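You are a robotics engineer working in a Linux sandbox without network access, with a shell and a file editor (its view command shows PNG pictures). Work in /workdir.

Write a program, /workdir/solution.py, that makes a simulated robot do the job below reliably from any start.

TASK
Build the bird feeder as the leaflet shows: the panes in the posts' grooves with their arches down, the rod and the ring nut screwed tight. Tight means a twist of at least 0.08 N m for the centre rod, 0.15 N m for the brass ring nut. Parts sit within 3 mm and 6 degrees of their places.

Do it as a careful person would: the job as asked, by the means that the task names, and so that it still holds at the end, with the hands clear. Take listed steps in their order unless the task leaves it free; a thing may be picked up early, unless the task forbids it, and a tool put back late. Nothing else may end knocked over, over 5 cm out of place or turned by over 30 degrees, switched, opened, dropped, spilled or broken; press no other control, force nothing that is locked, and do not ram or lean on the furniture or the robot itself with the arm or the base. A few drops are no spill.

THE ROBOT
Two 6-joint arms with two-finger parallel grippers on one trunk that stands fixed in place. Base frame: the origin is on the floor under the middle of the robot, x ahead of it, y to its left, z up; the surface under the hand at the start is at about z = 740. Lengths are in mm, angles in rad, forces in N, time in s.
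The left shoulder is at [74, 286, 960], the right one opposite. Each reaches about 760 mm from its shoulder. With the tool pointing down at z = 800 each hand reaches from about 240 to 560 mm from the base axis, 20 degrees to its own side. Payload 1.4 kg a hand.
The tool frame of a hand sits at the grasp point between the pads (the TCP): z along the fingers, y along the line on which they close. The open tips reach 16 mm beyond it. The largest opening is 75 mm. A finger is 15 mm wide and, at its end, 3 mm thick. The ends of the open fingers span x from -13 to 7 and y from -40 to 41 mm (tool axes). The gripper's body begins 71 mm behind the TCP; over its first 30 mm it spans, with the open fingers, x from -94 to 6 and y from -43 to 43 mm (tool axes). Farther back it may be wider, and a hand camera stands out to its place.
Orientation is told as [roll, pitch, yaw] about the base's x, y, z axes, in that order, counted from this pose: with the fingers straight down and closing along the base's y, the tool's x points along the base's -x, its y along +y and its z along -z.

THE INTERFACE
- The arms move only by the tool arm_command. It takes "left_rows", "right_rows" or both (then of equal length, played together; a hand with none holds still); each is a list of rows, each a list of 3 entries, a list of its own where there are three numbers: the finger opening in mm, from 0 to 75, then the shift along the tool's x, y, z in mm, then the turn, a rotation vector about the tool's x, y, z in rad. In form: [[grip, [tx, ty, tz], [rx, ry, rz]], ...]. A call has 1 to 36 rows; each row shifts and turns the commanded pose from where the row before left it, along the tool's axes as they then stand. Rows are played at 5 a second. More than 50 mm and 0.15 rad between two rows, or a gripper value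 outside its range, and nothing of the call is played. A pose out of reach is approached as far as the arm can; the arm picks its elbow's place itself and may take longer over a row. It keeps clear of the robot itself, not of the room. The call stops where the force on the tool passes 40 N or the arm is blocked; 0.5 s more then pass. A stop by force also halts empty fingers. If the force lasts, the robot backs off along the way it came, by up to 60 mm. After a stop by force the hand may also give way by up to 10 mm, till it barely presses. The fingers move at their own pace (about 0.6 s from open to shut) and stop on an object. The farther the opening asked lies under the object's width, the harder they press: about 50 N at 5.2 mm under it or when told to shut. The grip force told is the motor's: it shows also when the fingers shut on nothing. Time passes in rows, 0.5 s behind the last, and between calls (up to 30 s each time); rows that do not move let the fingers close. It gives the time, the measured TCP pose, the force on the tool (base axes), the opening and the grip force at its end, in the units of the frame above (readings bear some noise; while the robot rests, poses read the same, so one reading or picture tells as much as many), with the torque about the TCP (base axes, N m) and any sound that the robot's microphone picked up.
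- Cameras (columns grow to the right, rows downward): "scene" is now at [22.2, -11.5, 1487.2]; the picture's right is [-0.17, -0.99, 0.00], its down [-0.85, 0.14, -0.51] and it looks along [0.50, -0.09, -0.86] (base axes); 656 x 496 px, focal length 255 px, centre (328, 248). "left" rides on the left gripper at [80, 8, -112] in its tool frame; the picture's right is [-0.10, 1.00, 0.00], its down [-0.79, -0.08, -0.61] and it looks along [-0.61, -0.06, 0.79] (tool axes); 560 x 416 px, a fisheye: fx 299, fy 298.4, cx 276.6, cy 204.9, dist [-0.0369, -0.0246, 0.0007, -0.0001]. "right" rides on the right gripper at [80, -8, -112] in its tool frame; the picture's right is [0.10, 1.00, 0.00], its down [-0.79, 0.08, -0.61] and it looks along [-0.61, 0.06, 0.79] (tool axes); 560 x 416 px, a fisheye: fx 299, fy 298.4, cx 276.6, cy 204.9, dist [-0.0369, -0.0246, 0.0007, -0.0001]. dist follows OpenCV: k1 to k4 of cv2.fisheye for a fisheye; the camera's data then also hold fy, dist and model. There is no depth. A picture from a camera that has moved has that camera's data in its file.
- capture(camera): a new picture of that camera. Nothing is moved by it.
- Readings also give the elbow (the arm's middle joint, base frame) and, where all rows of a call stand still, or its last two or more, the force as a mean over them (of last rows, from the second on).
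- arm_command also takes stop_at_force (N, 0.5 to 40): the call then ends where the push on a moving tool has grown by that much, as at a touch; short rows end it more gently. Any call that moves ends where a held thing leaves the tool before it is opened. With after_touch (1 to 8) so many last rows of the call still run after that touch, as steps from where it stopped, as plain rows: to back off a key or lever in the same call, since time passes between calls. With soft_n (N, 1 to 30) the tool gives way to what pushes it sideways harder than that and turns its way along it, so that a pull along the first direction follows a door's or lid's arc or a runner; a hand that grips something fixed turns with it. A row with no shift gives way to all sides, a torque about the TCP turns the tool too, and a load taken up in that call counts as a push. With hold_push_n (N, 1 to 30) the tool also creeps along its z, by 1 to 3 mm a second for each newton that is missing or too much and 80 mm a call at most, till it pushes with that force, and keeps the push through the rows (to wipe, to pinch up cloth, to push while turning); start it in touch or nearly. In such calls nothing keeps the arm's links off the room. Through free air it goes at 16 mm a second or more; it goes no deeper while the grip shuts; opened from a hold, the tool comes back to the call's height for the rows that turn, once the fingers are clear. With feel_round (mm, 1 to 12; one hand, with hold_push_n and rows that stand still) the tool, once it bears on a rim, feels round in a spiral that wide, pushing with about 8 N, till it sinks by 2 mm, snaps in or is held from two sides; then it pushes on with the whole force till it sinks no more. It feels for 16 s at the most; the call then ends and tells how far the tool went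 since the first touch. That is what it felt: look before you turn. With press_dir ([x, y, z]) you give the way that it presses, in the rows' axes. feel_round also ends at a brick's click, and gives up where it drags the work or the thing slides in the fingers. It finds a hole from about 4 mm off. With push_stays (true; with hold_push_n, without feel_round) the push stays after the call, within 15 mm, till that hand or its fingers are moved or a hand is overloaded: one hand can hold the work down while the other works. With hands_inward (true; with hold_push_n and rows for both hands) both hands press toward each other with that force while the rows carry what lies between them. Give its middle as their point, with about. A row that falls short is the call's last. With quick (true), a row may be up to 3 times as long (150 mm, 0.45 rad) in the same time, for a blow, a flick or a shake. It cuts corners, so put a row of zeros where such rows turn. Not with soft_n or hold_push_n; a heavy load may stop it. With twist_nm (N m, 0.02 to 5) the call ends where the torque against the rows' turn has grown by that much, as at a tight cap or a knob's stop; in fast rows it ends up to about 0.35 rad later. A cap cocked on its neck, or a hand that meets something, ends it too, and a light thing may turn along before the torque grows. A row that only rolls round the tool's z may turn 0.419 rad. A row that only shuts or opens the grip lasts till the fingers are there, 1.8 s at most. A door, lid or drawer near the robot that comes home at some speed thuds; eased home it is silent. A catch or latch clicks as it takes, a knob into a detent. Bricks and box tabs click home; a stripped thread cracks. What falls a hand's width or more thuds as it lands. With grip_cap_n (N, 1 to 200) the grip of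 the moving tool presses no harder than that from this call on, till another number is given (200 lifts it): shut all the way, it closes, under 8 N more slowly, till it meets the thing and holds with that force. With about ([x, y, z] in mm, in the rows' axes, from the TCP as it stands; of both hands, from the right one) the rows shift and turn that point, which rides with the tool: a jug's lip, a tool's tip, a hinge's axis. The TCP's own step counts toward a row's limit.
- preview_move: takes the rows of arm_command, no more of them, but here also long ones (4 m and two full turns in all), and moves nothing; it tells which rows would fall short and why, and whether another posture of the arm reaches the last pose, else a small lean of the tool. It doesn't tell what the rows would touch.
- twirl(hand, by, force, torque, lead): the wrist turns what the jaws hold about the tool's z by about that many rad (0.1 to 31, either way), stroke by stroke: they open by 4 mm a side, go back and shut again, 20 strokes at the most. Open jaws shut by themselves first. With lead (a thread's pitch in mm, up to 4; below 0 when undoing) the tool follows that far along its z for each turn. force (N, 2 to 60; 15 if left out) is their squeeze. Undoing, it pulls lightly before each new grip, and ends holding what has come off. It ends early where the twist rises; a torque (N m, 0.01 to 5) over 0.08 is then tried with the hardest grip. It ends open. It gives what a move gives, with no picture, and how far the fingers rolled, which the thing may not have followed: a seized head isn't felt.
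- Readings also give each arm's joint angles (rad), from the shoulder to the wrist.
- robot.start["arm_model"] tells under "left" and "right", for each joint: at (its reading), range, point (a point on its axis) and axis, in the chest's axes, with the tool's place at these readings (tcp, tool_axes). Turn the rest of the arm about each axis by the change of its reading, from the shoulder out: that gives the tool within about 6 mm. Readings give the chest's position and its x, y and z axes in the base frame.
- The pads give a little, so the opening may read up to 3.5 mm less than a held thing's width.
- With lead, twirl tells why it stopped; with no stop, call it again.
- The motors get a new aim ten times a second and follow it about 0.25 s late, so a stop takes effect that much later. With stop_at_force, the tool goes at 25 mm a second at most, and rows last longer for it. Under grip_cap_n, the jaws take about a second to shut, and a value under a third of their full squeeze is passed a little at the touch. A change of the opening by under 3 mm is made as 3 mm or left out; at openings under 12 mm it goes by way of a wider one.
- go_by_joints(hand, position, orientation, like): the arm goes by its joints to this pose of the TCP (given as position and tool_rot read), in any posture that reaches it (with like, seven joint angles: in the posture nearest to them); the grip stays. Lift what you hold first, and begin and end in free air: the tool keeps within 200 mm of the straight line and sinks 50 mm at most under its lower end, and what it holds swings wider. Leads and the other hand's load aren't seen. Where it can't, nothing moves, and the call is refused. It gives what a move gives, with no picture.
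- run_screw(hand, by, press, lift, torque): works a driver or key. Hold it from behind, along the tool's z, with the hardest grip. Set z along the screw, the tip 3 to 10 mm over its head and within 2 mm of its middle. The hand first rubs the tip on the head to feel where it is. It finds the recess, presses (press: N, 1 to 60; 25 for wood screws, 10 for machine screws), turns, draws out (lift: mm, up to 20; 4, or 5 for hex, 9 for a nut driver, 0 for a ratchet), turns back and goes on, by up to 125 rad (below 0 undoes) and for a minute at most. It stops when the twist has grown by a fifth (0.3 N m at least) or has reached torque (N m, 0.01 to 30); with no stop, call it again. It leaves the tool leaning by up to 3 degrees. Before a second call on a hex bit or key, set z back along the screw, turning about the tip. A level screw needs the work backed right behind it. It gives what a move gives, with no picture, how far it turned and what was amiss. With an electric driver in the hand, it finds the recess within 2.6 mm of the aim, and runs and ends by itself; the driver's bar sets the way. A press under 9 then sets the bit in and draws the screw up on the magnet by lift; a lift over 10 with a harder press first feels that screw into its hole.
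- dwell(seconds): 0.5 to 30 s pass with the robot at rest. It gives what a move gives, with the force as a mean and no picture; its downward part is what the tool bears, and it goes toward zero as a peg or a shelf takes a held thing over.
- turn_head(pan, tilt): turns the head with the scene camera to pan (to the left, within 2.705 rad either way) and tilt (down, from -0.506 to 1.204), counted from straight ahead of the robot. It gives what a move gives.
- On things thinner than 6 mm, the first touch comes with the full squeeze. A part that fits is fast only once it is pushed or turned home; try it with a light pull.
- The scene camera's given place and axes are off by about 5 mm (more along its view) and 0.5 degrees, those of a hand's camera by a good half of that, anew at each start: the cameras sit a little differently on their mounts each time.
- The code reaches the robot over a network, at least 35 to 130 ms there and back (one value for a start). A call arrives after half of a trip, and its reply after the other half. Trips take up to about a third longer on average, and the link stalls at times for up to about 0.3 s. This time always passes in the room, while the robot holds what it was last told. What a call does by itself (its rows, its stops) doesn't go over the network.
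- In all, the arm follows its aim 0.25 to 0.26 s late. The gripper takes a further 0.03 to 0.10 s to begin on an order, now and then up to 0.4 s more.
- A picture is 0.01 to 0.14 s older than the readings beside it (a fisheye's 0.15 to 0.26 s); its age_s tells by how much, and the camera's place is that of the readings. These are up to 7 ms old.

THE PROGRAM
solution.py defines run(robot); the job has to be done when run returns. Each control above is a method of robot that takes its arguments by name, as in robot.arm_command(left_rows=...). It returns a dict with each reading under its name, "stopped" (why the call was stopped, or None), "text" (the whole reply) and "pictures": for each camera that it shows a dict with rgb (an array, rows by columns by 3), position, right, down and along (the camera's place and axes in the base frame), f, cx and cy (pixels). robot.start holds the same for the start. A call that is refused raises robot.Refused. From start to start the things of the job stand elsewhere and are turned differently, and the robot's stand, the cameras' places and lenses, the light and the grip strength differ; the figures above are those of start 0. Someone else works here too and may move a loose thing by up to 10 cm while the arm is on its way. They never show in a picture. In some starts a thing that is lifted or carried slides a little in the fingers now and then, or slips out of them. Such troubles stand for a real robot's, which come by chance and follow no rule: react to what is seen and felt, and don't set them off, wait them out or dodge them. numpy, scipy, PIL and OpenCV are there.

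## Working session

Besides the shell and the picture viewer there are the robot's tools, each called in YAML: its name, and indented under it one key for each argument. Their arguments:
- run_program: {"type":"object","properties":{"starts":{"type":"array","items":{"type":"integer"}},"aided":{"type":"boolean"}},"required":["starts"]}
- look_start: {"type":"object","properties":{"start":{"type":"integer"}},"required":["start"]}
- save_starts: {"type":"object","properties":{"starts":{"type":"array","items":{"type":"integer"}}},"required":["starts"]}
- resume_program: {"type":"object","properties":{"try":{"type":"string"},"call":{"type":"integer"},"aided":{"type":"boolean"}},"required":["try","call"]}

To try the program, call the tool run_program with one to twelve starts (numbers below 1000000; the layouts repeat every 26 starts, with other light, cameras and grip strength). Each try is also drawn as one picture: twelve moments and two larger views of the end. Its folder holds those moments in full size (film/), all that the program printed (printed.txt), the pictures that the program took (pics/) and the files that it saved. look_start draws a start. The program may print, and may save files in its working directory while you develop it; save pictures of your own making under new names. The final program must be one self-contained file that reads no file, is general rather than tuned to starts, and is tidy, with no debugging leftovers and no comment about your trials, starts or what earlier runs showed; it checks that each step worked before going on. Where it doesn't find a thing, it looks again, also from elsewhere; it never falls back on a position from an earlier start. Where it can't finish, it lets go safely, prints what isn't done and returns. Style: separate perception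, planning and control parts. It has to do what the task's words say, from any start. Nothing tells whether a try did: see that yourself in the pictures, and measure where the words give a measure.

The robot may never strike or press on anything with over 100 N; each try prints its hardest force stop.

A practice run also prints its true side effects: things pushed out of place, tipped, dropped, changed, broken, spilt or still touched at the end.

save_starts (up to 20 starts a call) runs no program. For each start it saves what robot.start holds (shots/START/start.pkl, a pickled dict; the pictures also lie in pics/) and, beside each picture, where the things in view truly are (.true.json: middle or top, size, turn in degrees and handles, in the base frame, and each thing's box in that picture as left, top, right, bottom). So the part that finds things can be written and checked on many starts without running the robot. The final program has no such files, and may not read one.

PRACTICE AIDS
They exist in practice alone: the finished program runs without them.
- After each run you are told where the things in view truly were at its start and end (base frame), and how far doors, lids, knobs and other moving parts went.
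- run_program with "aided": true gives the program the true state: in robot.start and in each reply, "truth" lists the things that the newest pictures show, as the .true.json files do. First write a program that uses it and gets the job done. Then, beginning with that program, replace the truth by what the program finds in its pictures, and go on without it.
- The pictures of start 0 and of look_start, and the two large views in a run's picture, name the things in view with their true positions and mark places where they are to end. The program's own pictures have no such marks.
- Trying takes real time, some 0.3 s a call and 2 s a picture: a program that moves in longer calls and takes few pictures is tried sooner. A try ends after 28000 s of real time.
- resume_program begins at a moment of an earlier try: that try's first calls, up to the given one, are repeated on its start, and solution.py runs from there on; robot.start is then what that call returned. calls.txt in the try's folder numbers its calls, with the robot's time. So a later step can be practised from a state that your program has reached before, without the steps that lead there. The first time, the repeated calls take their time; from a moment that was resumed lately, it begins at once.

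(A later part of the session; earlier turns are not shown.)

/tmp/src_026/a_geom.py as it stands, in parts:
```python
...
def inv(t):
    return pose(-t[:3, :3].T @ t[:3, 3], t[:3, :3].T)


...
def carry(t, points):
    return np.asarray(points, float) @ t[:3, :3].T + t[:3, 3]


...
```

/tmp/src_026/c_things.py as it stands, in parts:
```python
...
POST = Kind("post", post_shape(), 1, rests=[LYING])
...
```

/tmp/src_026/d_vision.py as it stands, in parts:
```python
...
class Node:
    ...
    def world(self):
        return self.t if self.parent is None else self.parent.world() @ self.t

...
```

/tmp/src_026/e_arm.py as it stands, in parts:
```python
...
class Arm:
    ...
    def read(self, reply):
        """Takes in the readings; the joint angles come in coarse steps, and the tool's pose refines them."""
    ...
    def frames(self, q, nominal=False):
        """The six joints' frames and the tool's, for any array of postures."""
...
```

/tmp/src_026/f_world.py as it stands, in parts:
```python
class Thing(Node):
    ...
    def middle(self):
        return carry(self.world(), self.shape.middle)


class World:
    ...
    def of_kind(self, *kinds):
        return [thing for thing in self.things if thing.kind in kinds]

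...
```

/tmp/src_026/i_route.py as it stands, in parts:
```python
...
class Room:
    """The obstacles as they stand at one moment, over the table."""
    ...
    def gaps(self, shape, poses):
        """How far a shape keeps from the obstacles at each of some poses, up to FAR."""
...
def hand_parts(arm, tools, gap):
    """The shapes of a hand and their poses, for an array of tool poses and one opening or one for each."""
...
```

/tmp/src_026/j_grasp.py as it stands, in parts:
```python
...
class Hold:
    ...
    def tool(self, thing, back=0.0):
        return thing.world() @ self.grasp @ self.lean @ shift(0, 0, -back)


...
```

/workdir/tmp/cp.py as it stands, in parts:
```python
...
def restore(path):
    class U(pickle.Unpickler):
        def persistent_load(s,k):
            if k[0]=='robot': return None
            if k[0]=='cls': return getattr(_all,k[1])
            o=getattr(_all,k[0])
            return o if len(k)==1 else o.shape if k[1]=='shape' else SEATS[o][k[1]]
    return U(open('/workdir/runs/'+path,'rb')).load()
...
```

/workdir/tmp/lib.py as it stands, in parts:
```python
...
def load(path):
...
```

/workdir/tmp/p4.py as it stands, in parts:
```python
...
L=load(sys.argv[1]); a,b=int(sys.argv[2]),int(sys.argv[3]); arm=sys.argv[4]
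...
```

```bash
cd /workdir/tmp; cat ed.py; cat lg.sh; cat dv.py; cat cp.py; cat lib.py | head -50; cat kin.py; cat ../build.py
```

```text
def _p(p): return '/workdir/'+p if '.' in p else '/workdir/src/'+p+'.py'
def sub(p,old,new,cnt=1):
    p=_p(p); s=open(p).read(); assert old in s,(p,old[:60]); open(p,'w').write(s.replace(old,new,cnt))
def cut(p,a,b,new):
    p=_p(p); s=open(p).read(); i=s.index(a); j=s.index(b,i) if b else len(s); open(p,'w').write(s[:i]+new+s[j:])
#!/bin/bash
# lg.sh RUN FROM TO [extra exclude]
awk -v a=$2 -v b=$3 '$1+0>=a && $1+0<=b' /workdir/runs/$1/dev.txt | grep -v "fit \(post rack\|pane rack\|perch block\|rod block\)\|glide off" | grep -v "${4:-XXXX}" | sed -E 's/^ *([0-9]+) +[0-9.]+ +/\1 /; s/ +/ /g; s/\[ /[/g; s/\.( |\])/\1/g' | cut -c1-120
import sys,cv2,numpy as np,glob,os
run=sys.argv[1]; ims=[]
have=sorted(int(os.path.basename(f)[:4]) for f in glob.glob(f'/workdir/runs/{run}/dv/*.jpg'))
for n in sys.argv[2:]:
    n=min(have,key=lambda k:abs(k-int(n)-.1))
    im=cv2.imread(f'/workdir/runs/{run}/dv/{n:04d}.jpg')
    im=np.ascontiguousarray(im[::-1,::-1]) if im.shape[1]==840 else cv2.resize(im,(840,624))
    cv2.putText(im,str(n),(5,20),0,.7,(255,255,255),2); ims.append(im)
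while len(ims)%2 and len(ims)>1: ims.append(ims[0]*0)
im=np.vstack([np.hstack(ims[i:i+2]) for i in range(0,len(ims),2)])
if len(ims)>2: im=cv2.resize(im,None,fx=.75,fy=.75,interpolation=cv2.INTER_AREA)
cv2.imwrite('/workdir/tmp/o.png',im)
from lib import *
import lib,_all
def restore(path):
    class U(pickle.Unpickler):
        def persistent_load(s,k):
            if k[0]=='robot': return None
            if k[0]=='cls': return getattr(_all,k[1])
            o=getattr(_all,k[0])
            return o if len(k)==1 else o.shape if k[1]=='shape' else SEATS[o][k[1]]
    return U(open('/workdir/runs/'+path,'rb')).load()
def views(run,cp,first,pick):
    """yield (call, world, view) for chosen calls with the checkpoint's estimate; first = call number of log entry 0"""
    W=restore(f'{run}/cp{cp:04d}.pkl').world
    for i,(n,kw,r,tag) in enumerate(load(run)):
        if 'left_position' in r: W.read(r)
        if n=='capture' and i+first in pick: yield i+first,W,W.view(kw['camera'],r['pictures'][kw['camera']])
def zoom(view,things,W,point,half=60,scale=5,marks=True):
    c=view.project(point); x0,y0=np.clip(np.rint(c-half).astype(int),0,view.size-2*half)
    im=cv2.resize(view.rgb[y0:y0+2*half,x0:x0+2*half,::-1].astype(np.uint8),None,fx=scale,fy=scale,interpolation=cv2.INTER_CUBIC)
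    for t in things:
        for u in Trace(view,t,W.blinds()).pixels: cv2.circle(im,tuple(np.rint(((u-(x0,y0)+.5)*scale-.5)*16).astype(int)),16,(0,255,0),-1,cv2.LINE_AA,4)
    return np.ascontiguousarray(im[::-1,::-1])
import glob,pickle,sys,time
_src=''.join(open(f).read() for f in sorted(glob.glob('/workdir/src/[a-z]_*.py')))
import os
if open('/workdir/tmp/_all.py').read()!=_src: open('/workdir/tmp/_all.%d'%os.getpid(),'w').write(_src); os.replace('/workdir/tmp/_all.%d'%os.getpid(),'/workdir/tmp/_all.py')
from _all import *
np.set_printoptions(precision=3,suppress=True,linewidth=200)
def campose(P): 
    M=np.stack([P['right'],P['down'],P['along']],1); u,_,vt=np.linalg.svd(M); return pose(P['position'],u@vt)
def draw(view,traces,scale=2,crop=None,flip=True):
    im=cv2.resize(view.rgb.astype(np.uint8)[:,:,::-1],None,fx=scale,fy=scale,interpolation=cv2.INTER_CUBIC)
    for tr in traces:
        if not len(tr.points): continue
        now=view.project(carry(tr.thing.world(),tr.points)); ok=(np.abs(tr.misfit())<1)&(tr.strength>0)
        for u,o in zip(now,ok): cv2.circle(im,tuple(np.rint(((u+.5)*scale-.5)*16).astype(int)),14,(0,255,0) if o else (0,0,255),-1,cv2.LINE_AA,4)
    if flip: im=im[::-1,::-1]
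    if crop: im=im[int(crop[1]*scale):int(crop[3]*scale),int(crop[0]*scale):int(crop[2]*scale)]
    return np.ascontiguousarray(im)
def grid(ims,cols,out):
    ims=list(ims)
    while len(ims)%cols: ims.append(np.zeros_like(ims[0]))
    cv2.imwrite(out,np.vstack([np.hstack(ims[i:i+cols]) for i in range(0,len(ims),cols)]))
def load(path):
    out=[]
    with open(path if path.endswith('pkl') else f'/workdir/runs/{path}/log.pkl','rb') as f:
        while True:
            try: x=pickle.load(f)
            except EOFError: break
            for p in x[2].get('pictures',{}).values(): p['rgb']=cv2.imdecode(p['rgb'],1)
            out.append(x)
    return out
"""kinematic harness: kin.py START [seed] -- runs the planning of the whole job with a perfect robot"""
from cp import *
import _all,json,os,traceback
from s3 import world_of
NAMES={'green perch':PERCH,'seed cone':CONE,'feeder base':BASE}
class Fake:
    class Refused(Exception): pass
LOG=[]; ROWS=[0]; WIDTH={}
def setq(arm,q,gap=None):
    arm.q=q.copy()
    if gap is not None: arm.gap=gap
    for j,a,x in zip(arm.joints,arm.axes,q): j.t=turn(a*x)
    for f,s in zip(arm.fingers,(1,-1)): f.t=shift(0,s*arm.gap/2,0)
def play(self,arm,postures,**o):
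    q=arm.q
    for stop,_ in self._rows(arm,postures): q=np.clip(q,stop-self.DRAG,stop+self.DRAG); ROWS[0]+=1; self.aims[arm]=stop
    ROWS[0]+=3; setq(arm,q,self.grips[arm] or WIDTH.get(arm,0))
Driver.play=play
class V:
    def __init__(s,n): s.n=n
    def eye(s): return s.n.world()[:3,3]
Driver.look=lambda s,n: V((s.world.left if n=='left' else s.world.right).camera)
Driver.turn_head=lambda *a: None
def measure(s,view,thing,*a,**k):
    s.estimate.doubt(thing,(.1,.1,.1,.001,.001,.001),True); return True
World.rival=lambda s,v,t,p:(0,t.t)
World.measure=measure; World.measure_held=measure; World.unsure=lambda s,n,r=None: math.sqrt(s.estimate.covariance[s.estimate.slots[n],s.estimate.slots[n]][0,0])
World.take_bearings=lambda s,v,a: [t for t in s.of_kind(BASE) if measure(s,v,t)]
_all.rediscover=lambda w,v,t: measure(w,v,t)
_co=Hands.close_on
def close_on(s,hold,thing): WIDTH[hold.arm]=hold.width-1; _co(s,hold,thing)
Hands.close_on=close_on
def tighten(s):
    s.thing.t=s.seat.copy(); hold=plan_screwing(s.world,s.thing); s.thing.seat=s.seat; s.hands.make_room(hold.arm)
    s.driver.go(hold.arm,posture_for(hold.arm,backed_off(hold.arm,s.thing.world()@hold.grasp)))
Screwer.tighten=tighten
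Hands.search=lambda s,k: True
if os.path.exists('kinx.py'): exec(open('kinx.py').read())
def tr(cls,n,tag):
    f=getattr(cls,n)
    def g(s,*a):
        LOG.append(tag(s,*a)); return f(s,*a)
    setattr(cls,n,g)
tr(Hands,'take',lambda s,h,t:' '+t.name[:4]+h.arm.name[0].upper()); tr(Hands,'hand_over',lambda *a:'>'); tr(Hands,'put_down',lambda *a:'v'); tr(Hands,'rake',lambda *a:' rake'); tr(Hands,'drag',lambda *a:' drag')
_lo=Fitter.lower
def lower(s):
    if len(s.onlookers)<2: LOG.append('(blind)')
    _lo(s)
Fitter.lower=lower
def insist(self,action,*a):
    for i in range(2):
        try: return action(*a)
        except Trouble as e: LOG.append(' [%s@%s]'%(e,'/'.join(f.name for f in traceback.extract_tb(e.__traceback__)[2:] if f.name not in ('g','go','plan_route','lower','close_on')))); last=e
    raise last
Job.insist=insist
def job_of(s):
    cps=sorted(glob.glob(f'/workdir/runs/02[05]_start{s}/cp002[0-7].pkl')+glob.glob(f'/workdir/runs/009_start{s}/cp0021.pkl'))
    if cps:
        job=restore(cps[-1].split('runs/')[1]); W=job.world; W.__dict__.setdefault('refuted',[]); W.plate.shape=plate_shape()
        for a in W.arms: a.__dict__.setdefault('pinch',0)
    else:
        r=Fake(); r.start=pickle.load(open(f'/workdir/shots/{s}/start.pkl','rb')); job=Job(r); W=job.world
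        survey(W,W.view('scene',r.start['pictures']['scene']),vec(500,0,740),1000,2.5)
        T=json.load(open(f'/workdir/shots/{s}/pics/000_scene.true.json'))['things']
        for k in missing(W):
            for t in T:
                if k.name in t['name'] and not any(norm(o.middle()[:2]-t['centre'][:2])<25 for o in W.of_kind(k)) and len(W.of_kind(k))<WANTED[k]:
                    th=Thing(k,pose()); rest=k.rests[0][0]; p=flat(0,0,TABLE,np.radians(t['yaw']))@rest
                    p[:2,3]+=np.array(t['centre'][:2])-carry(p,k.shape.middle)[:2]; W.things.append(th); W.lay(th,p,1,.01)
    for th in W.of_kind(CONE,CUP):
        if th.t[2,2]<.9: W.lay(th,flat(*th.middle()[:2],TABLE,0),1,.01)
    job.driver.robot=Fake(); return job
if __name__=='__main__':
  seed=int(os.environ.get('SEED',0))
  for s in map(int,sys.argv[1:]):
    LOG.clear(); ROWS[0]=0; t0=time.process_time(); job=job_of(s); W=job.world; job.rng=job.hands.rng=np.random.default_rng(seed); miss=[k.name for k in missing(W)]
    try:
        job.insist(job.place_base); LOG.append(' site%s'%np.r_[W.base.t[:2,3],np.degrees(yaw_of(W.base.t))].round())
        for kind in SEATS:
            while len(W.free_seats(kind))>len(SEATS[kind])-len(W.of_kind(kind)): job.insist(job.install,kind)
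        job.clear_hands(); res='OK'
    except Trouble as e: res='FAIL'
    except Exception: res='CRASH'; traceback.print_exc()
    if res!='OK':
        from top import topview
        cv2.imwrite(f'/tmp/kin{s}.png',topview(W,arms=True,label=str(s)))
    print(s,res,miss or '',''.join(LOG),'| sim %d cpu %d'%(ROWS[0]/5,time.process_time()-t0),flush=True)
import glob,sys
src=''.join(open(f).read() for f in sorted(glob.glob('/workdir/src/[a-z]_*.py')))
for f in sys.argv[1:]: src+='\n\n'+open(f).read()
compile(src,'solution.py','exec')
open('/workdir/solution.py','w').write(src)
```

```bash
cd /workdir; for s in 13 14 15 16 17 18 19 28 29 36 37 38; do echo "== $s: $(grep TROUBLE runs/026_start$s/dev.txt | awk '{$2="";$3="";print}' | tr '\n' ';' | cut -c1-700)"; done
```

```text
== 13: 
== 14: 30   the left arm stopped: stopped in row 9 (left hand): the held thing left the tool; the commanded pose is now the measured one;299   the post wasn't seen in front of the fingers;339   no free place for the post;339   no free place for the post;339   no free place for the post;339   no free place for the post;
== 15: 551   the perch sticks on its way down;
== 16: 
== 17: 287   the post sticks on its way down;506   the pane doesn't come onto its line;625   the perch sticks on its way down;845   the nut wasn't seen in front of the fingers;849   the nut wasn't seen in front of the fingers;855   the nut wasn't seen in front of the fingers;
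== 18: 61   the rod sticks on its way down;
== 19: 250   the cup wasn't seen in front of the fingers;283   the post wasn't seen in front of the fingers;289   the post wasn't seen in front of the fingers;
== 28: 
== 29: 668   the fingers shut to 4 mm on the perch;672   the perch wasn't seen in front of the fingers;765   the left arm stopped: stopped in row 6 (left hand): the held thing left the tool; the commanded pose is now the measured one;768   the roof is out of reach;768   the roof is out of reach;768   the roof is out of reach;
== 36: 
== 37: 26   the perch wasn't seen in front of the fingers;481   the pane sticks on its way down;633   the perch sticks on its way down;667   the right arm stopped: stopped in row 4 (right hand): the held thing left the tool; the commanded pose is now the measured one;729   the fingers shut to 0 mm on the perch;738   the fingers shut to 0 mm on the perch;747   the fingers shut to 0 mm on the perch;756   the fingers shut to 0 mm on the perch;
== 38: 36   the left arm stopped: stopped in row 11 (left hand): the held thing left the tool; the commanded pose is now the measured one;52   no free place for the perch;52   no free place for the perch;52   no free place for the perch;
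```

```bash
cd /workdir; tmp/lg.sh 026_start15 535 556 "fit base\|fit frame"; echo; tmp/lg.sh 026_start17 272 292 "fit base"; echo; tmp/lg.sh 026_start17 612 630 "fit base\|fit frame"
```

```text
536 grip (0,200.00) right tcp[278 -218.4 758 ] gap10.7 F 53.4 M 0.01 -0.03 spring 0.0
538 fit perch R n57 sh0.86/0.84 su0 d[0.5 -0.1 -0.1][1 -8 5]
538 fit perch R n57 sh0.86/0.84 su0 d[0.5 -0.1 -0.1][1 -8 5]
538 approach
540 fit perch R n57 sh0.70/0.75 su1 d[0 -0.3 -0.1][-2 1 -4]
540 fit perch R n57 sh0.70/0.75 su1 d[0 -0.3 -0.1][-2 1 -4]
542 fit perch L n38 sh0.68/0.76 su1 d[-0.1 0.9 0.1][7 4 -21]
542 fit perch L n38 sh0.68/0.76 su1 d[-0.1 0.9 0.1][7 4 -21]
542 -> None h 45.9 err[-0.17 0.54][1 7 -25] bias[0 0 0]
542 descend 28.50
543 -> None h 26.7 err[0.01 -0.07][7 -7 -5] bias[-0 0 0]
543 align 13.50 [0 0]
546 fit+ base R n57 sh0.73/0.64 su1 d[0.2 -2.7 -0.6][-0 -1 -6]
546 fit perch R n56 sh0.71/0.72 su4 d[0.1 -0.8 -0.2][1 2 9]
546 fit perch R n56 sh0.71/0.72 su4 d[0.1 -0.8 -0.2][1 2 9]
547 fit perch L n56 sh0.73/0.72 su0 d[-0.1 0 0.1][-1 -1 0]
547 fit perch L n56 sh0.73/0.72 su0 d[-0.1 0 0.1][-1 -1 0]
547 -> None h 15.2 err[0.17 -0.38][-2 4 12] bias[-1.2 0.1 1.2]
547 probe 11.00
550 -> True h 6.8 err[0.58 -0.23][-8 11 10] bias[-1.2 0.1 1.2]
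550 descend 0.00
551 TROUBLE the perch sticks on its way down
552 install perch
552 bring perch ([0 83 39],[-113 0 39],[-0 -83 39],[113 -0 39])
552 approach
555 fit perch R n55 sh0.66/0.70 su0 d[0 -0.2 0 ][0 0 2]
555 rival perch 10 [-0.67 -1.78 -0.25 0 0.01 -0.01]
555 fit perch R n55 sh0.66/0.70 su0 d[0 -0.2 0 ][0 0 2]

273 fit post L n104 sh0.86/0.77 su1 d[-0.1 -0.6 -0.2][-0 0 -7]
274 fit post R n128 sh0.76/0.69 su0 d[-0.2 -0.1 -0 ][0 0 1]
274 -> None h -0.2 err[-0.26 -0.61][-0 0 -5] bias[-0.5 2.7 -1.1]
274 CHECKPOINT post
274 install post
274 bring post ([-45 -45 25])
274 take right[0 3 87]z[0 -0.2 -0.98] post
275 close_on right[0 3 87]z[0 -0.2 -0.98] post
277 fit post R n107 sh0.92/0.82 su1 d[0.1 -0.1 -0.4][-13 -3 5]
280 grip (0,200.00) right tcp[464.4 -217.2 843.6] gap15.4 F 54.9 M 0.01 -0.02 spring 0.0
282 fit post R n86 sh0.85/0.79 su0 d[-0.6 0.1 -0.1][6 7 -7]
282 fit post R n86 sh0.85/0.79 su0 d[-0.6 0.1 -0.1][6 7 -7]
282 approach
284 fit post R n107 sh0.81/0.75 su0 d[-0 0 0.2][1 0 1]
284 fit post R n107 sh0.81/0.75 su0 d[-0 0 0.2][1 0 1]
286 fit post L n117 sh0.81/0.75 su1 d[-0 0.2 0.3][1 -0 6]
286 fit post L n117 sh0.81/0.75 su1 d[-0 0.2 0.3][1 -0 6]
286 -> None h 41.3 err[0.06 1.51][1 9 3] bias[0 0 0]
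286 descend 27.50
287 TROUBLE the post sticks on its way down
288 install post
288 bring post ([-45 -45 25],[45 -45 25],[45 45 25])
288 approach
291 fit post R n109 sh0.80/0.74 su0 d[0.1 -0 -0.2][-1 -1 -1]
291 fit post R n109 sh0.80/0.74 su0 d[0.1 -0 -0.2][-1 -1 -1]

612 fit perch L n44 sh0.66/0.72 su1 d[0.1 -0.1 -0.1][1 1 -3]
612 rival perch 13 [0.12 -1.76 -0.13 0 -0 0.01]
612 fit perch L n44 sh0.70/0.75 su1 d[0.2 2.1 0.3][2 4 -32]
614 fit perch R n57 sh0.71/0.72 su6 d[-0.5 -0.8 -0.2][2 0 17]
614 fit perch R n57 sh0.71/0.72 su6 d[-0.5 -0.8 -0.2][2 0 17]
615 fit perch L n47 sh0.83/0.82 su1 d[0.1 0.4 0.1][2 -0 0]
615 fit perch L n47 sh0.83/0.82 su1 d[0.1 0.4 0.1][2 -0 0]
617 fit perch R n57 sh0.70/0.70 su1 d[-0.1 -0.2 -0.1][-0 0 -0]
617 rival perch 7 [-1 -2.26 -0.3 -0 0.01 -0 ]
617 fit perch R n57 sh0.70/0.70 su1 d[-0.1 -0.2 -0.1][-0 0 -0]
618 fit perch L n45 sh0.82/0.85 su1 d[-0 0.3 0.1][-0 -1 0]
618 fit perch L n45 sh0.82/0.85 su1 d[-0 0.3 0.1][-0 -1 0]
618 -> None h 13.0 err[-0.53 0 ][-3 2 -7] bias[1.4 1 -0.1]
618 probe 11.00
621 -> False h 7.5 err[-0.1 -0.16][-10 1 1] bias[1.4 1 -0.1]
621 stir 11.00 1.00
624 -> True h 6.8 err[-0.08 -0.26][-8 -0 -3] bias[1.4 1 -0.1]
624 descend 0.00
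625 TROUBLE the perch sticks on its way down
626 install perch
626 bring perch ([0 83 39],[-113 0 39],[-0 -83 39],[113 -0 39])
626 approach
629 fit perch R n59 sh0.66/0.71 su2 d[-0.2 -0.1 -0.1][-0 -1 1]
629 fit perch R n59 sh0.66/0.71 su2 d[-0.2 -0.1 -0.1][-0 -1 1]
```

```bash
cd /workdir; tmp/lg.sh 026_start17 838 868 "fit base\|fit frame\|fit roof"; echo; tmp/lg.sh 026_start19 244 256 "fit base"; echo; tmp/lg.sh 026_start19 278 298 "fit base"; echo;  tmp/lg.sh 026_start14 294 305 "fit base"
```

```text
839 fit washer R n44 sh0.80/0.84 su5 d[0.4 1.5 0.5][-3 -2 -0]
839 fit rod R n12 sh0.44/0.53 su0 d[0 -0 0][0 -0 0]
840 fit washer L n44 sh0.72/0.75 su0 d[0 -0.2 0 ][-2 -1 -0]
840 fit rod L n12 sh0.56/0.72 su0 d[0 -0.2 -0 ][1 0 -0]
840 -> None h 0.5 err[0.61 0.67][-5 -3 -0] bias[-1.5 0.8 2.1]
840 CHECKPOINT washer
840 install nut
840 bring nut ([0 0 200])
840 find nut left
843 fit nut L n83 sh0.71/0.72 su7 d[-0.9 -0.8 5.7][-55 189 41]
843 fit nut L n83 sh0.71/0.72 su7 d[-0.9 -0.8 5.7][-55 189 41]
843 take left[0 13 17]z[-0 -0.7 -0.72] nut
843 close_on left[0 13 17]z[-0 -0.7 -0.72] nut
845 fit nut L n75 sh0.41/0.45 su2 d[-0.9 0.4 0.4][-4 -4 -2]
845 TROUBLE the nut wasn't seen in front of the fingers
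845 install nut
845 bring nut ([0 0 200])
845 find nut left
847 fit nut L n83 sh0.26/0.25 su2 d[-0.3 -5.7 3.6][-3 -21 -14]
847 fit nut L n83 sh0.26/0.25 su2 d[-0.3 -5.7 3.6][-3 -21 -14]
847 fit nut L n67 sh0.55/0.56 su1 d[-0.1 -0.9 1.5][-1 2 10]
847 take left[-0 -7 2]z[0 0.68 0.74] nut
847 close_on left[-0 -7 2]z[0 0.68 0.74] nut
849 fit nut L n52 sh0.41/0.43 su3 d[-0.4 -1.3 -0.4][-4 4 -5]
849 TROUBLE the nut wasn't seen in front of the fingers
849 install nut
849 bring nut ([0 0 200])
849 find nut left
853 fit nut L n90 sh0.00/0.00 su0 d[-0 0 -0][0 0 -0]
853 fit nut L n90 sh0.00/0.00 su0 d[-0 0 -0][0 0 -0]
853 fit nut L n83 sh0.78/0.78 su1 d[-0.5 -0 0.5][11 80 25]
853 take left[0 -13 17]z[0 0.7 -0.72] nut
853 close_on left[0 -13 17]z[0 0.7 -0.72] nut
855 fit nut L n75 sh0.43/0.47 su13 d[2.9 -1.8 -0.1][7 1 -2]
855 TROUBLE the nut wasn't seen in front of the fingers
855 install nut
855 bring nut ([0 0 200])
855 find nut left
857 fit nut L n84 sh0.59/0.59 su3 d[3.8 -0.6 -1 ][42 8 -30]
857 fit nut L n84 sh0.59/0.59 su3 d[3.8 -0.6 -1 ][42 8 -30]
857 take left[0 -13 17]z[0 0.7 -0.72] nut
857 close_on left[0 -13 17]z[0 0.7 -0.72] nut
859 fit nut L n72 sh0.49/0.54 su6 d[-1.2 -0.8 1.6][11 -2 -6]
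862 grip (0,200.00) left tcp[541.3 498.2 768 ] gap24.8 F 54.5 M 0.04 0.02 spring -0.01
865 fit nut L n66 sh0.47/0.51 su2 d[0.2 -1.1 -0.7][-57 -3 12]
865 fit nut L n66 sh0.47/0.51 su2 d[0.2 -1.1 -0.7][-57 -3 12]
865 fit+ nut L n63 sh0.43/0.47 su1 d[-0.4 -0.8 -2.6][-70 2 34]
865 approach
867 fit nut L n63 sh0.51/0.49 su5 d[0.2 -0.5 1 ][7 1 -8]
867 fit nut L n63 sh0.51/0.49 su5 d[0.2 -0.5 1 ][7 1 -8]
867 fit+ nut L n62 sh0.62/0.64 su3 d[-0.7 -1.4 4.2][13 34 -9]

244 grip (43.30) left tcp[338.6 82.3 789.3] gap43.4 F 0.0 M -0.03 -0.04 spring 0.02
246 fit cup R n68 sh0.70/0.73 su10 d[0.3 1.4 -1 ][1 -5 1]
247 fit cup L n69 sh0.76/0.80 su3 d[-0.7 -0.7 -0.4][0 -1 -0]
247 -> None h -1.2 err[-0.28 0.66][1 -6 0] bias[-0.1 -0.1 0 ]
247 CHECKPOINT cup
247 install cup
247 bring cup ([-82 0 15])
247 take right[-6 -3 32]z[0.73 0.42 -0.54] cup
248 close_on right[-6 -3 32]z[0.73 0.42 -0.54] cup
250 fit cup R n56 sh0.00/0.00 su0 d[0 0 -0][-0 -0 0]
250 TROUBLE the cup wasn't seen in front of the fingers
250 install cup
250 bring cup ([-82 0 15])
250 find cup right
252 fit cup R n81 sh0.08/0.11 su167 d[-17.9 -13.9 -68.5][133 6 -0]
252 fit cup R n94 sh0.78/0.81 su1 d[5.7 -2.6 0 ][0 -0 118]
252 take right[-1 -4 34]z[0.15 0.55 -0.83] cup
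252 close_on right[-1 -4 34]z[0.15 0.55 -0.83] cup
254 fit cup R n94 sh0.70/0.70 su4 d[0.6 0.2 0.3][-0 0 -15]

279 fit cup L n68 sh0.65/0.66 su7 d[-0.9 0.7 -0.8][-10 3 -0]
280 fit cup R n67 sh0.78/0.81 su5 d[1 -0.5 -0.5][4 -2 0]
280 -> None h -1.1 err[0.05 0.08][-6 1 1] bias[0.1 0.6 1 ]
280 CHECKPOINT cup
280 install post
280 bring post ([-45 -45 25])
280 take right[0 2 86]z[0 -0 -1] post
281 close_on right[0 2 86]z[0 -0 -1] post
283 fit post R n107 sh0.24/0.20 su11 d[-2.3 -0.2 -0 ][-11 8 8]
283 TROUBLE the post wasn't seen in front of the fingers
283 install post
283 bring post ([-45 -45 25])
283 find post right
285 fit post R n150 sh0.32/0.27 su12 d[-8.2 -3.8 -1.4][-45 -94 2]
287 fit post R n88 sh0.49/0.40 su8 d[-3.7 0.1 3.6][37 -66 61]
287 fit post R n105 sh0.50/0.40 su10 d[-7 1 7][36 -83 16]
287 fit post R n105 sh0.50/0.40 su10 d[-7 1 7][36 -83 16]
287 take right[0 2 86]z[0 -0 -1] post
287 close_on right[0 2 86]z[0 -0 -1] post
289 fit post R n109 sh0.25/0.25 su7 d[-3.2 0.9 3 ][2 17 -6]
289 TROUBLE the post wasn't seen in front of the fingers
289 install post
289 bring post ([45 45 25])
289 find post right
291 fit post R n118 sh0.33/0.40 su6 d[-2.9 7.5 -7 ][34 -15 0]
293 fit post R n137 sh0.85/0.73 su13 d[4 -1.2 -5.1][-65 -86 25]
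293 take right[2 0 86]z[-0 0 -1] post
293 close_on right[2 0 86]z[-0 0 -1] post
295 fit post R n132 sh0.68/0.61 su14 d[0.2 -0.4 -0.8][18 -64 -5]
298 grip (0,200.00) right tcp[411.6 -326.4 842.5] gap15.6 F 57.7 M 0.01 -0.05 spring 0.04

295 fit post L n103 sh0.92/0.83 su1 d[0.1 0.2 -0.1][-1 0 32]
296 fit post R n128 sh0.65/0.55 su1 d[-0.1 0 -0.2][-0 1 -6]
296 -> None h -0.2 err[-0.01 0.22][-1 1 26] bias[-0.7 0.1 0 ]
296 CHECKPOINT post
296 install post
296 bring post ([-45 45 25])
296 take right[1 0 87]z[0.39 0 -0.92] post
297 close_on right[1 0 87]z[0.39 0 -0.92] post
299 fit post R n27 sh0.42/0.46 su0 d[-0.2 0.1 0 ][-3 -7 3]
299 TROUBLE the post wasn't seen in front of the fingers
299 install post
299 bring post ([-45 45 25])
299 find post right
301 fit post R n46 sh0.50/0.48 su0 d[-0.5 0.9 2 ][-2 -3 -14]
301 take right[1 0 87]z[0.39 0 -0.92] post
301 close_on right[1 0 87]z[0.39 0 -0.92] post
303 fit post R n22 sh0.46/0.50 su1 d[0.1 -0.3 -2.2][3 -1 10]
```

```bash
cd /workdir/tmp; python3 dv.py 026_start19 283 285 289 293; cp o.png o1.png; python3 dv.py 026_start17 843 845 849 855; cp o.png o2.png; grep "post rack" ../runs/026_start19/dev.txt | awk '$1<300' | sed -E 's/ +/ /g' | cut -c1-110 | tail -32
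```

```text
 4 10.0 fit post rack S n50 sh0.80/0.79 su0 d[ 0.5 1. -0.7][0. 1. 6.]
 24 65.2 fit post rack L n53 sh0.86/0.76 su1 d[ 0.1 0.1 -0.2][-0. 0. 1.]
 64 141.1 fit post rack L n62 sh0.90/0.86 su2 d[ 0.4 0.1 -0.2][-0. 1. 1.]
 102 214.7 fit post rack L n55 sh0.82/0.71 su1 d[ 0.2 0.2 -0.2][-0. 0. 0.]
 108 224.3 fit post rack L n55 sh0.80/0.68 su0 d[ 0.1 0.1 -0.1][-0. -0. -0.]
 111 227.9 fit post rack L n55 sh0.80/0.68 su0 d[ 0.1 0.1 -0.1][-0. 0. 0.]
 114 231.2 fit post rack L n55 sh0.79/0.65 su1 d[-0. 0.1 -0.1][-0. -0. 0.]
 201 466.6 fit post rack R n60 sh0.91/0.88 su1 d[ 0.1 -0.1 0.1][-0. 1. 1.]
 203 472.3 fit post rack L n64 sh0.83/0.69 su1 d[ 0.1 0.1 -0.1][-1. 1. 1.]
 207 479.0 fit post rack R n60 sh0.83/0.74 su1 d[-0. -0.1 0. ][-0. 1. 1.]
 208 479.0 fit post rack L n64 sh0.79/0.59 su1 d[ 0. 0.1 -0.1][-0. 0. 0.]
 220 496.6 fit post rack L n64 sh0.89/0.83 su2 d[ 0.1 0.1 -0.2][-0. 0. 0.]
 234 526.3 fit post rack R n53 sh0.75/0.67 su0 d[0.1 0. 0.1][-0. 0. -0.]
 238 530.4 fit post rack R n53 sh0.76/0.69 su0 d[-0. -0. 0.1][-0. -0. -0.]
 246 538.4 fit post rack R n53 sh0.76/0.69 su0 d[-0. -0. 0.][-0. -0. 0.]
 250 551.0 fit post rack R n42 sh0.75/0.77 su1 d[ 0. -0.2 -0.1][-0. 1. -2.]
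 252 554.3 fit post rack R n56 sh0.90/0.88 su0 d[ 0.1 -0.1 0. ][0. 0. 0.]
 254 558.8 fit post rack R n46 sh0.88/0.86 su2 d[-0.1 -0.2 0.2][-0. 0. 0.]
 259 564.5 fit post rack R n43 sh0.86/0.84 su2 d[ 0. -0.2 0.2][-0. -0. -1.]
 263 578.4 fit post rack L n50 sh0.86/0.80 su3 d[ 0.1 0.2 -0.3][-0. 1. 1.]
 269 587.9 fit post rack L n50 sh0.88/0.84 su3 d[ 0.2 0.2 -0.3][-0. 1. 1.]
 279 599.0 fit post rack L n44 sh0.86/0.82 su1 d[ 0.1 0.1 -0.1][-0. 1. 0.]
 283 611.1 fit post rack R n44 sh0.66/0.66 su1 d[ 0. -0.1 0.1][-0. 0. -1.]
 285 614.9 fit post rack R n48 sh0.85/0.84 su2 d[-0.1 0.2 -0.1][-0. 0. -1.]
 289 624.0 fit post rack R n54 sh0.68/0.69 su4 d[-0.1 -0.4 0.1][-0. 1. -2.]
 291 626.1 fit post rack R n46 sh0.63/0.68 su1 d[-0.1 -0.2 0. ][ 0. -0. 0.]
 293 630.7 fit post rack R n59 sh0.85/0.80 su1 d[-0.2 -0.1 0.2][-0. 0. 0.]
 295 635.1 fit post rack R n52 sh0.79/0.78 su0 d[-0. 0.1 -0. ][-0. 0. -0.]
```

View /workdir/tmp/o1.png

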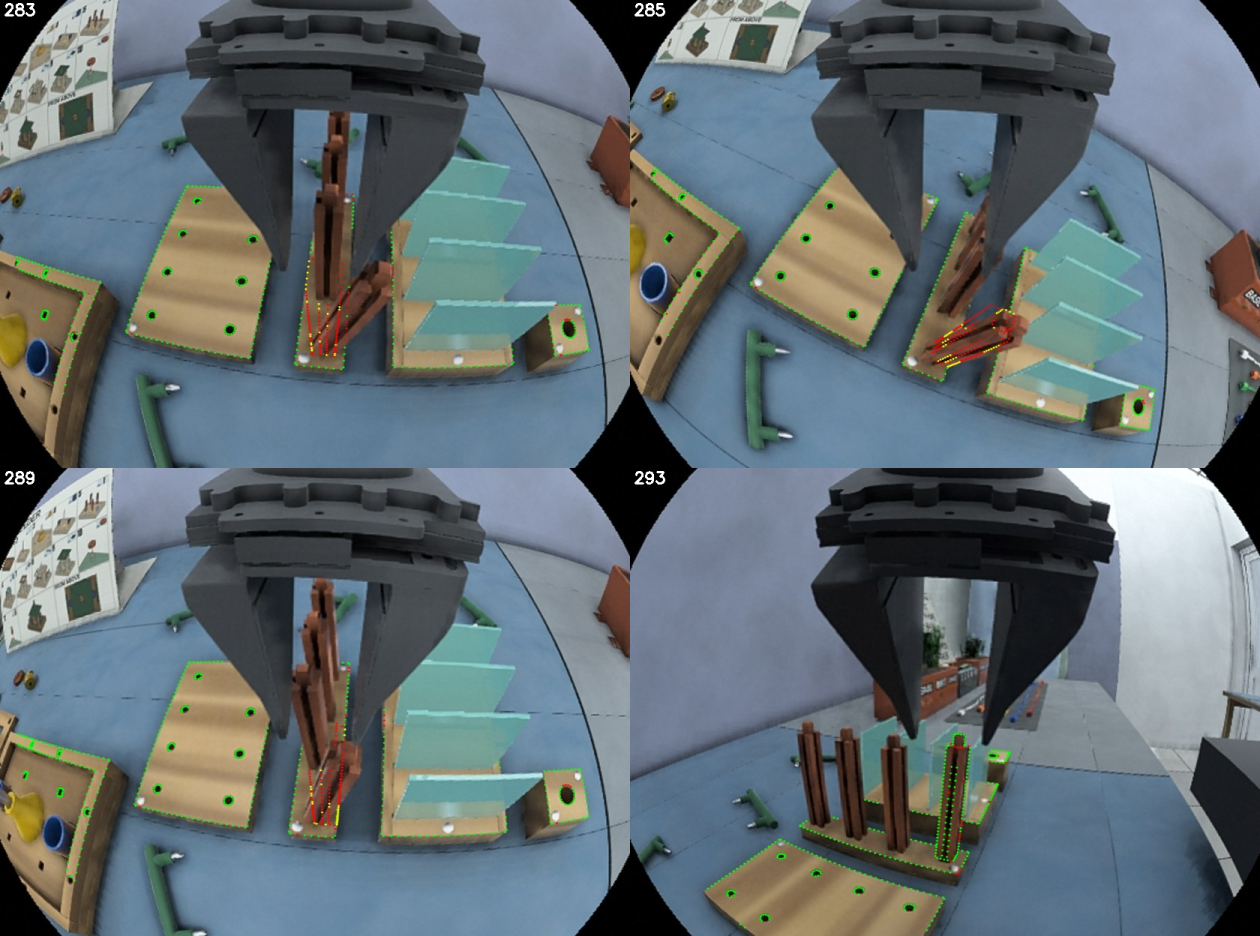

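View /workdir/tmp/o2.png

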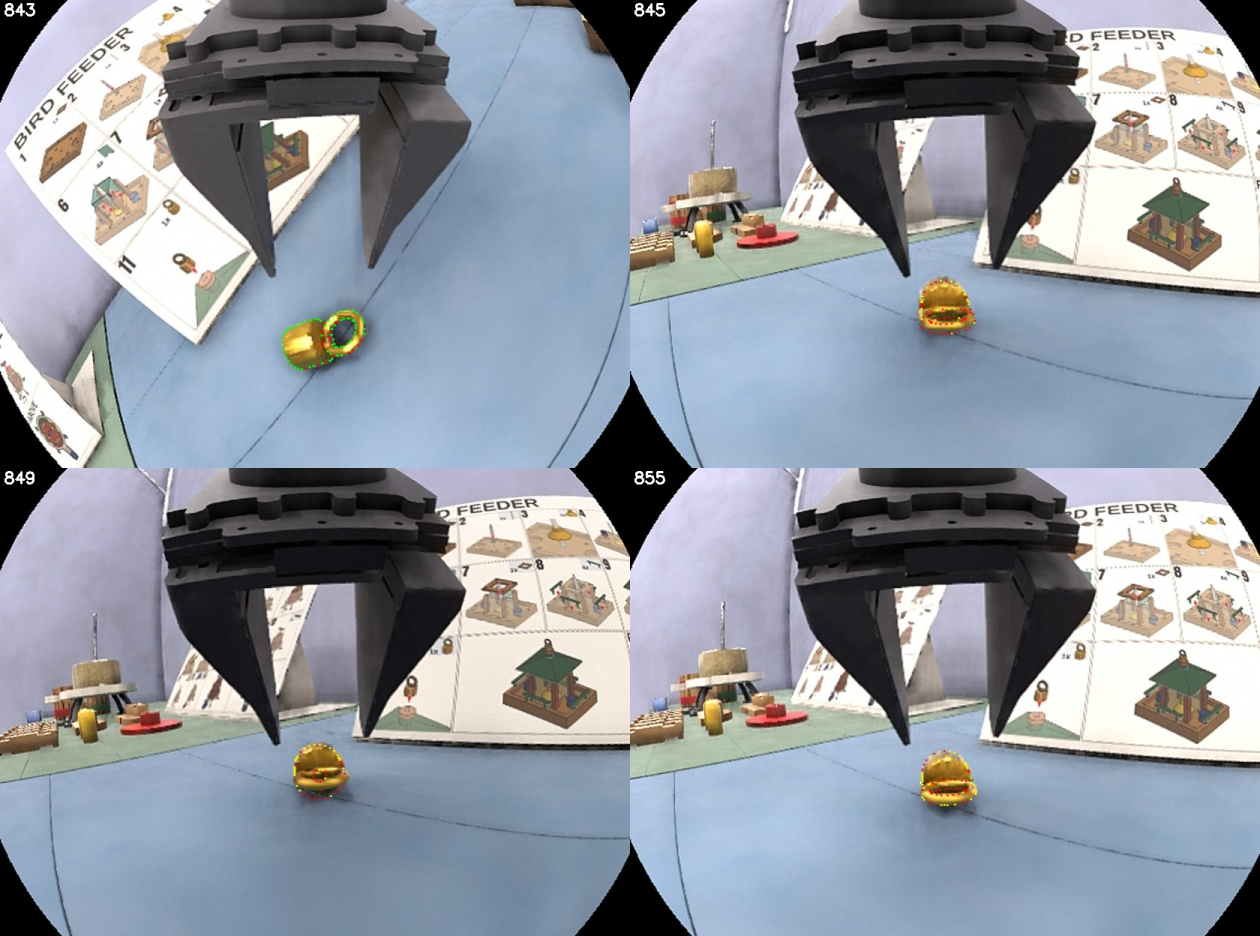

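```bash
cd /workdir/tmp; python3 dv.py 026_start19 201 234 250 254;  ./lg.sh 026_start19 0 262 "fit\|->\|align\|probe\|descend\|stroke\|grip" | cut -c1-90 | tail -50
```

```text
61 find cup left
64 take left[0 -0 33]z[0 -0 -1] cup
64 close_on left[0 -0 33]z[0 -0 -1] cup
71 put_down left [310 195.8 740 ]
73 let_go left 35.60 14
75 drag right[-2 83 45]z[0.3 0 -0.96] <20>
76 close_on right[-2 83 45]z[0.3 0 -0.96] base
85 let_go right 14.00
87 find base right
89 CHECKPOINT step
89 install rod
89 bring rod ([0 0 25])
89 find rod right
91 take right[-2 1 149]z[0.17 -0.1 -0.98] rod
91 close_on right[-2 1 149]z[0.17 -0.1 -0.98] rod
98 approach
117 start [0 0 30.2]
120 let_go right 13.70 12.00
122 tighten
186 let_go left 14 22.00
188 CHECKPOINT rod
188 install cone
188 bring cone ([0 0 25])
188 find cone right
191 take right[-5 -5 41]z[0.4 0.4 -0.83] cone
191 close_on right[-5 -5 41]z[0.4 0.4 -0.83] cone
198 approach
217 leave
217 let_go right 24.40
221 CHECKPOINT cone
221 install cup
221 bring cup ([82 0 15])
221 take left[2 -2 34]z[-0.28 0.28 -0.92] cup
223 close_on left[2 -2 34]z[-0.28 0.28 -0.92] cup
230 approach
232 rival cup 46 [0.06 0.17 -4.41 0.01 0.01 0 ]
243 leave
243 let_go left 35.30
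247 CHECKPOINT cup
247 install cup
247 bring cup ([-82 0 15])
247 take right[-6 -3 32]z[0.73 0.42 -0.54] cup
248 close_on right[-6 -3 32]z[0.73 0.42 -0.54] cup
250 TROUBLE the cup wasn't seen in front of the fingers
250 install cup
250 bring cup ([-82 0 15])
250 find cup right
252 take right[-1 -4 34]z[0.15 0.55 -0.83] cup
252 close_on right[-1 -4 34]z[0.15 0.55 -0.83] cup
259 approach
```

View /workdir/tmp/o.png

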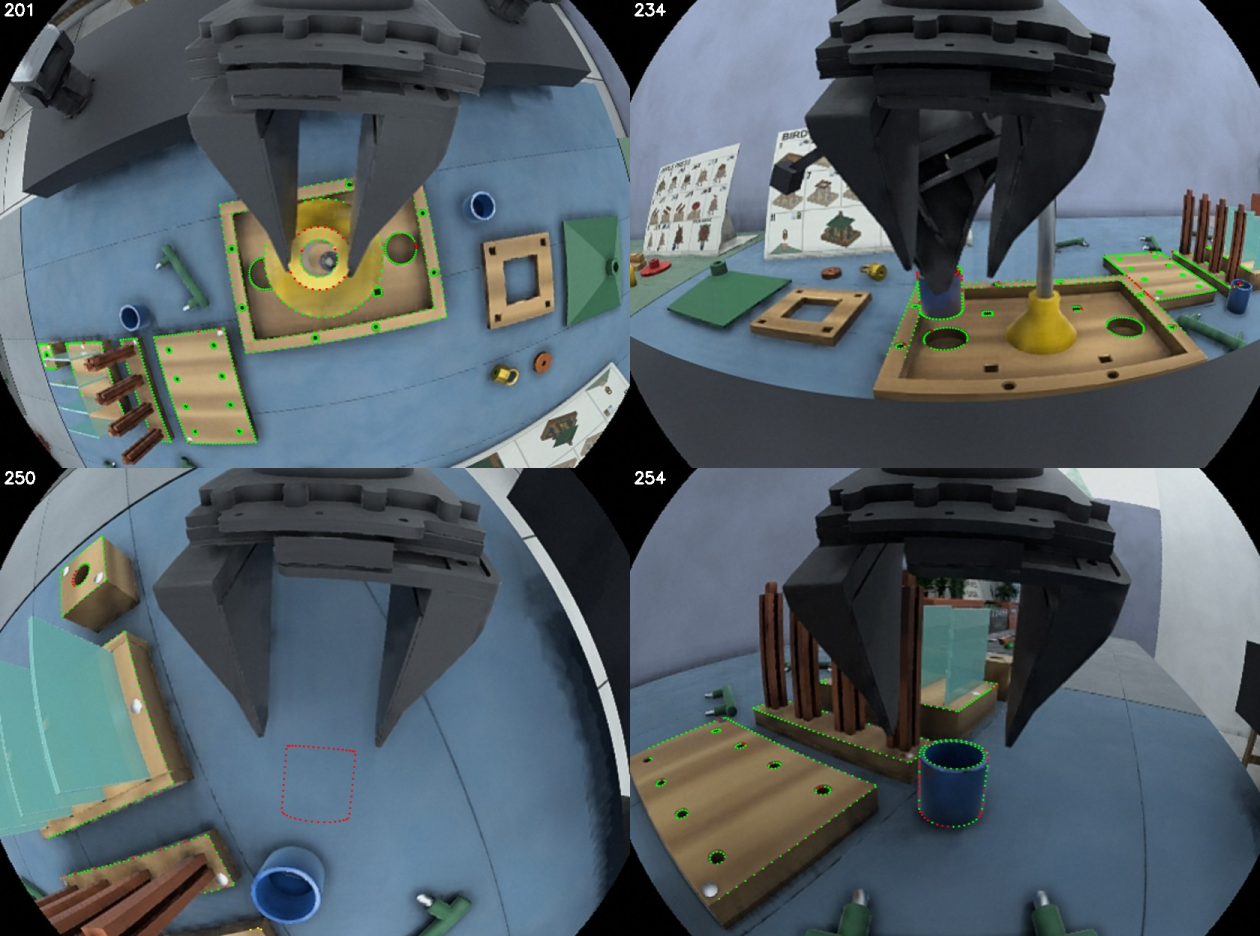

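```bash
cd /workdir/tmp; cat p4.py; ./lg.sh 026_start19 252 262 | cut -c1-100; grep "glide off" ../runs/026_start19/dev.txt | awk '$1>=252 && $1<=260'; python3 dv.py 026_start19 259 261
```

```text
from lib import *
L=load(sys.argv[1]); a,b=int(sys.argv[2]),int(sys.argv[3]); arm=sys.argv[4]
for n in range(a,b+1):
    name,kw,r,tag=L[n]
    if name=='arm_command':
        print(n,list(kw)[0][:5],len(list(kw.values())[0]),*[np.array(r[arm+k]) for k in ('_position','_tool_rot','_force','_moment')],r[arm+'_finger_gap'],r['text'][r['text'].find('sound'):][:60] if 'sound' in r['text'] else '')
252 fit cup R n81 sh0.08/0.11 su167 d[-17.9 -13.9 -68.5][133 6 -0]
252 fit cup R n94 sh0.78/0.81 su1 d[5.7 -2.6 0 ][0 -0 118]
252 take right[-1 -4 34]z[0.15 0.55 -0.83] cup
252 close_on right[-1 -4 34]z[0.15 0.55 -0.83] cup
254 fit cup R n94 sh0.70/0.70 su4 d[0.6 0.2 0.3][-0 0 -15]
257 grip (0,20.00) right tcp[360.2 -282.3 773 ] gap35.1 F 17.4 M 0.02 -0.05 spring -0.0
259 fit cup R n78 sh0.71/0.68 su1 d[-0.6 0.4 0.1][-8 12 -3]
259 fit cup R n78 sh0.71/0.68 su1 d[-0.6 0.4 0.1][-8 12 -3]
259 approach
261 fit base R n315 sh0.86/0.82 su4 d[0.6 0.1 -0.3][2 -5 1]
261 fit cup R n75 sh0.77/0.76 su9 d[0.4 1.2 -0.3][7 -1 -0]
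261 fit cup R n75 sh0.77/0.76 su9 d[0.4 1.2 -0.3][7 -1 -0]
 256  561.5       glide off [-0.3 -1.9  0.4] [-6. -1. -2.]
```

View /workdir/tmp/o.png

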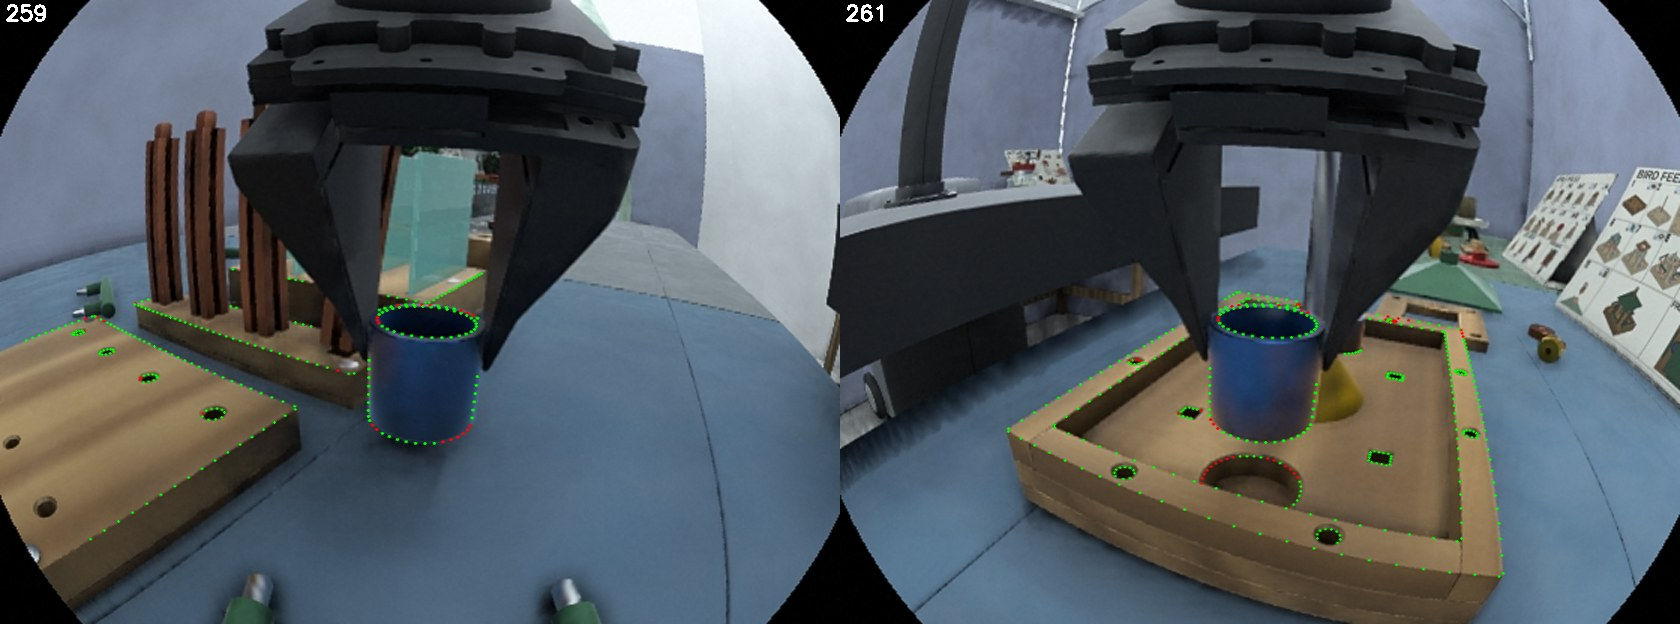

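```bash
cd /workdir/tmp; cat > r1.py <<'E'
from cp import *
run='026_start19'
W=restore(run+'/cp0247.pkl').world; L=load(run)
posts=W.of_kind(POST); print([p.middle().round() for p in posts])
for n in range(253,259):
    name,kw,r,tag=L[n]
    if 'left_position' not in r: continue
    W.read(r); a=W.right
    room=Room(posts); f=a.frames(a.q[None])
    print(n,a.tool.world()[:3,3].round(),round(a.gap),[ (round(float(room.gaps(s,p)[0]),1)) for s,p in hand_parts(a,f[6],a.gap)+[(a.joints[i].shape,f[i]) for i in (1,2,3)]], carry(inv(a.tool.world()),carry(posts[0].world(),Z*105)).round(), carry(inv(a.tool.world()),carry(posts[3].world(),Z*105)).round())
E
python3 r1.py; python3 p4.py 026_start19 253 259 right
```

```text
[array([ 412., -309.,  806.]), array([ 458., -309.,  806.]), array([ 504., -309.,  806.]), array([ 550., -308.,  806.])]
253 [ 356. -261.  805.] 48 [25.0, 25.0, 25.0, 25.0, 25.0, 25.0, 25.0] [-85.  34. -10.] [-126.  163.   18.]
255 [ 358. -270.  791.] 48 [15.8, 25.0, 13.4, 25.0, 25.0, 25.0, 25.0] [-86.  36. -26.] [-126.  165.   -0.]
256 [ 362. -283.  775.] 48 [7.3, 25.0, 2.4, 25.0, 25.0, 25.0, 25.0] [-84.  37. -47.] [-124.  166.  -20.]
257 [ 362. -283.  773.] 35 [5.6, 25.0, 0.2, 25.0, 25.0, 25.0, 25.0] [-85.  38. -48.] [-124.  167.  -21.]
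258 [ 361. -284.  785.] 35 [12.6, 25.0, 4.9, 25.0, 25.0, 25.0, 25.0] [-77.  39. -39.] [-117.  168.  -11.]
253 right 16 [ 364.4 -268.6  806. ] [ 0.009 -0.599 -1.25 ] [ 1.5  1.  -1.6] [ 0.05  0.01 -0.04] 48.4 
255 right 3 [ 366.  -277.4  791.5] [-0.002 -0.611 -1.255] [ 0.  -0.6  0.2] [ 0.03  0.01 -0.02] 48.4 
256 right 4 [ 369.8 -289.9  775.4] [ 0.005 -0.612 -1.26 ] [ 0.1 -0.9  0.5] [ 0.02 -0.01  0.02] 48.4 
257 right 1 [ 369.2 -290.3  773.7] [ 0.009 -0.608 -1.262] [2.1 1.6 0.9] [ 0.02  0.08 -0.05] 35.1 
258 right 3 [ 368.7 -291.3  785.9] [ 0.009 -0.608 -1.262] [-1.4 -0.7 -1.2] [-0.01  0.    0.03] 34.8 
```

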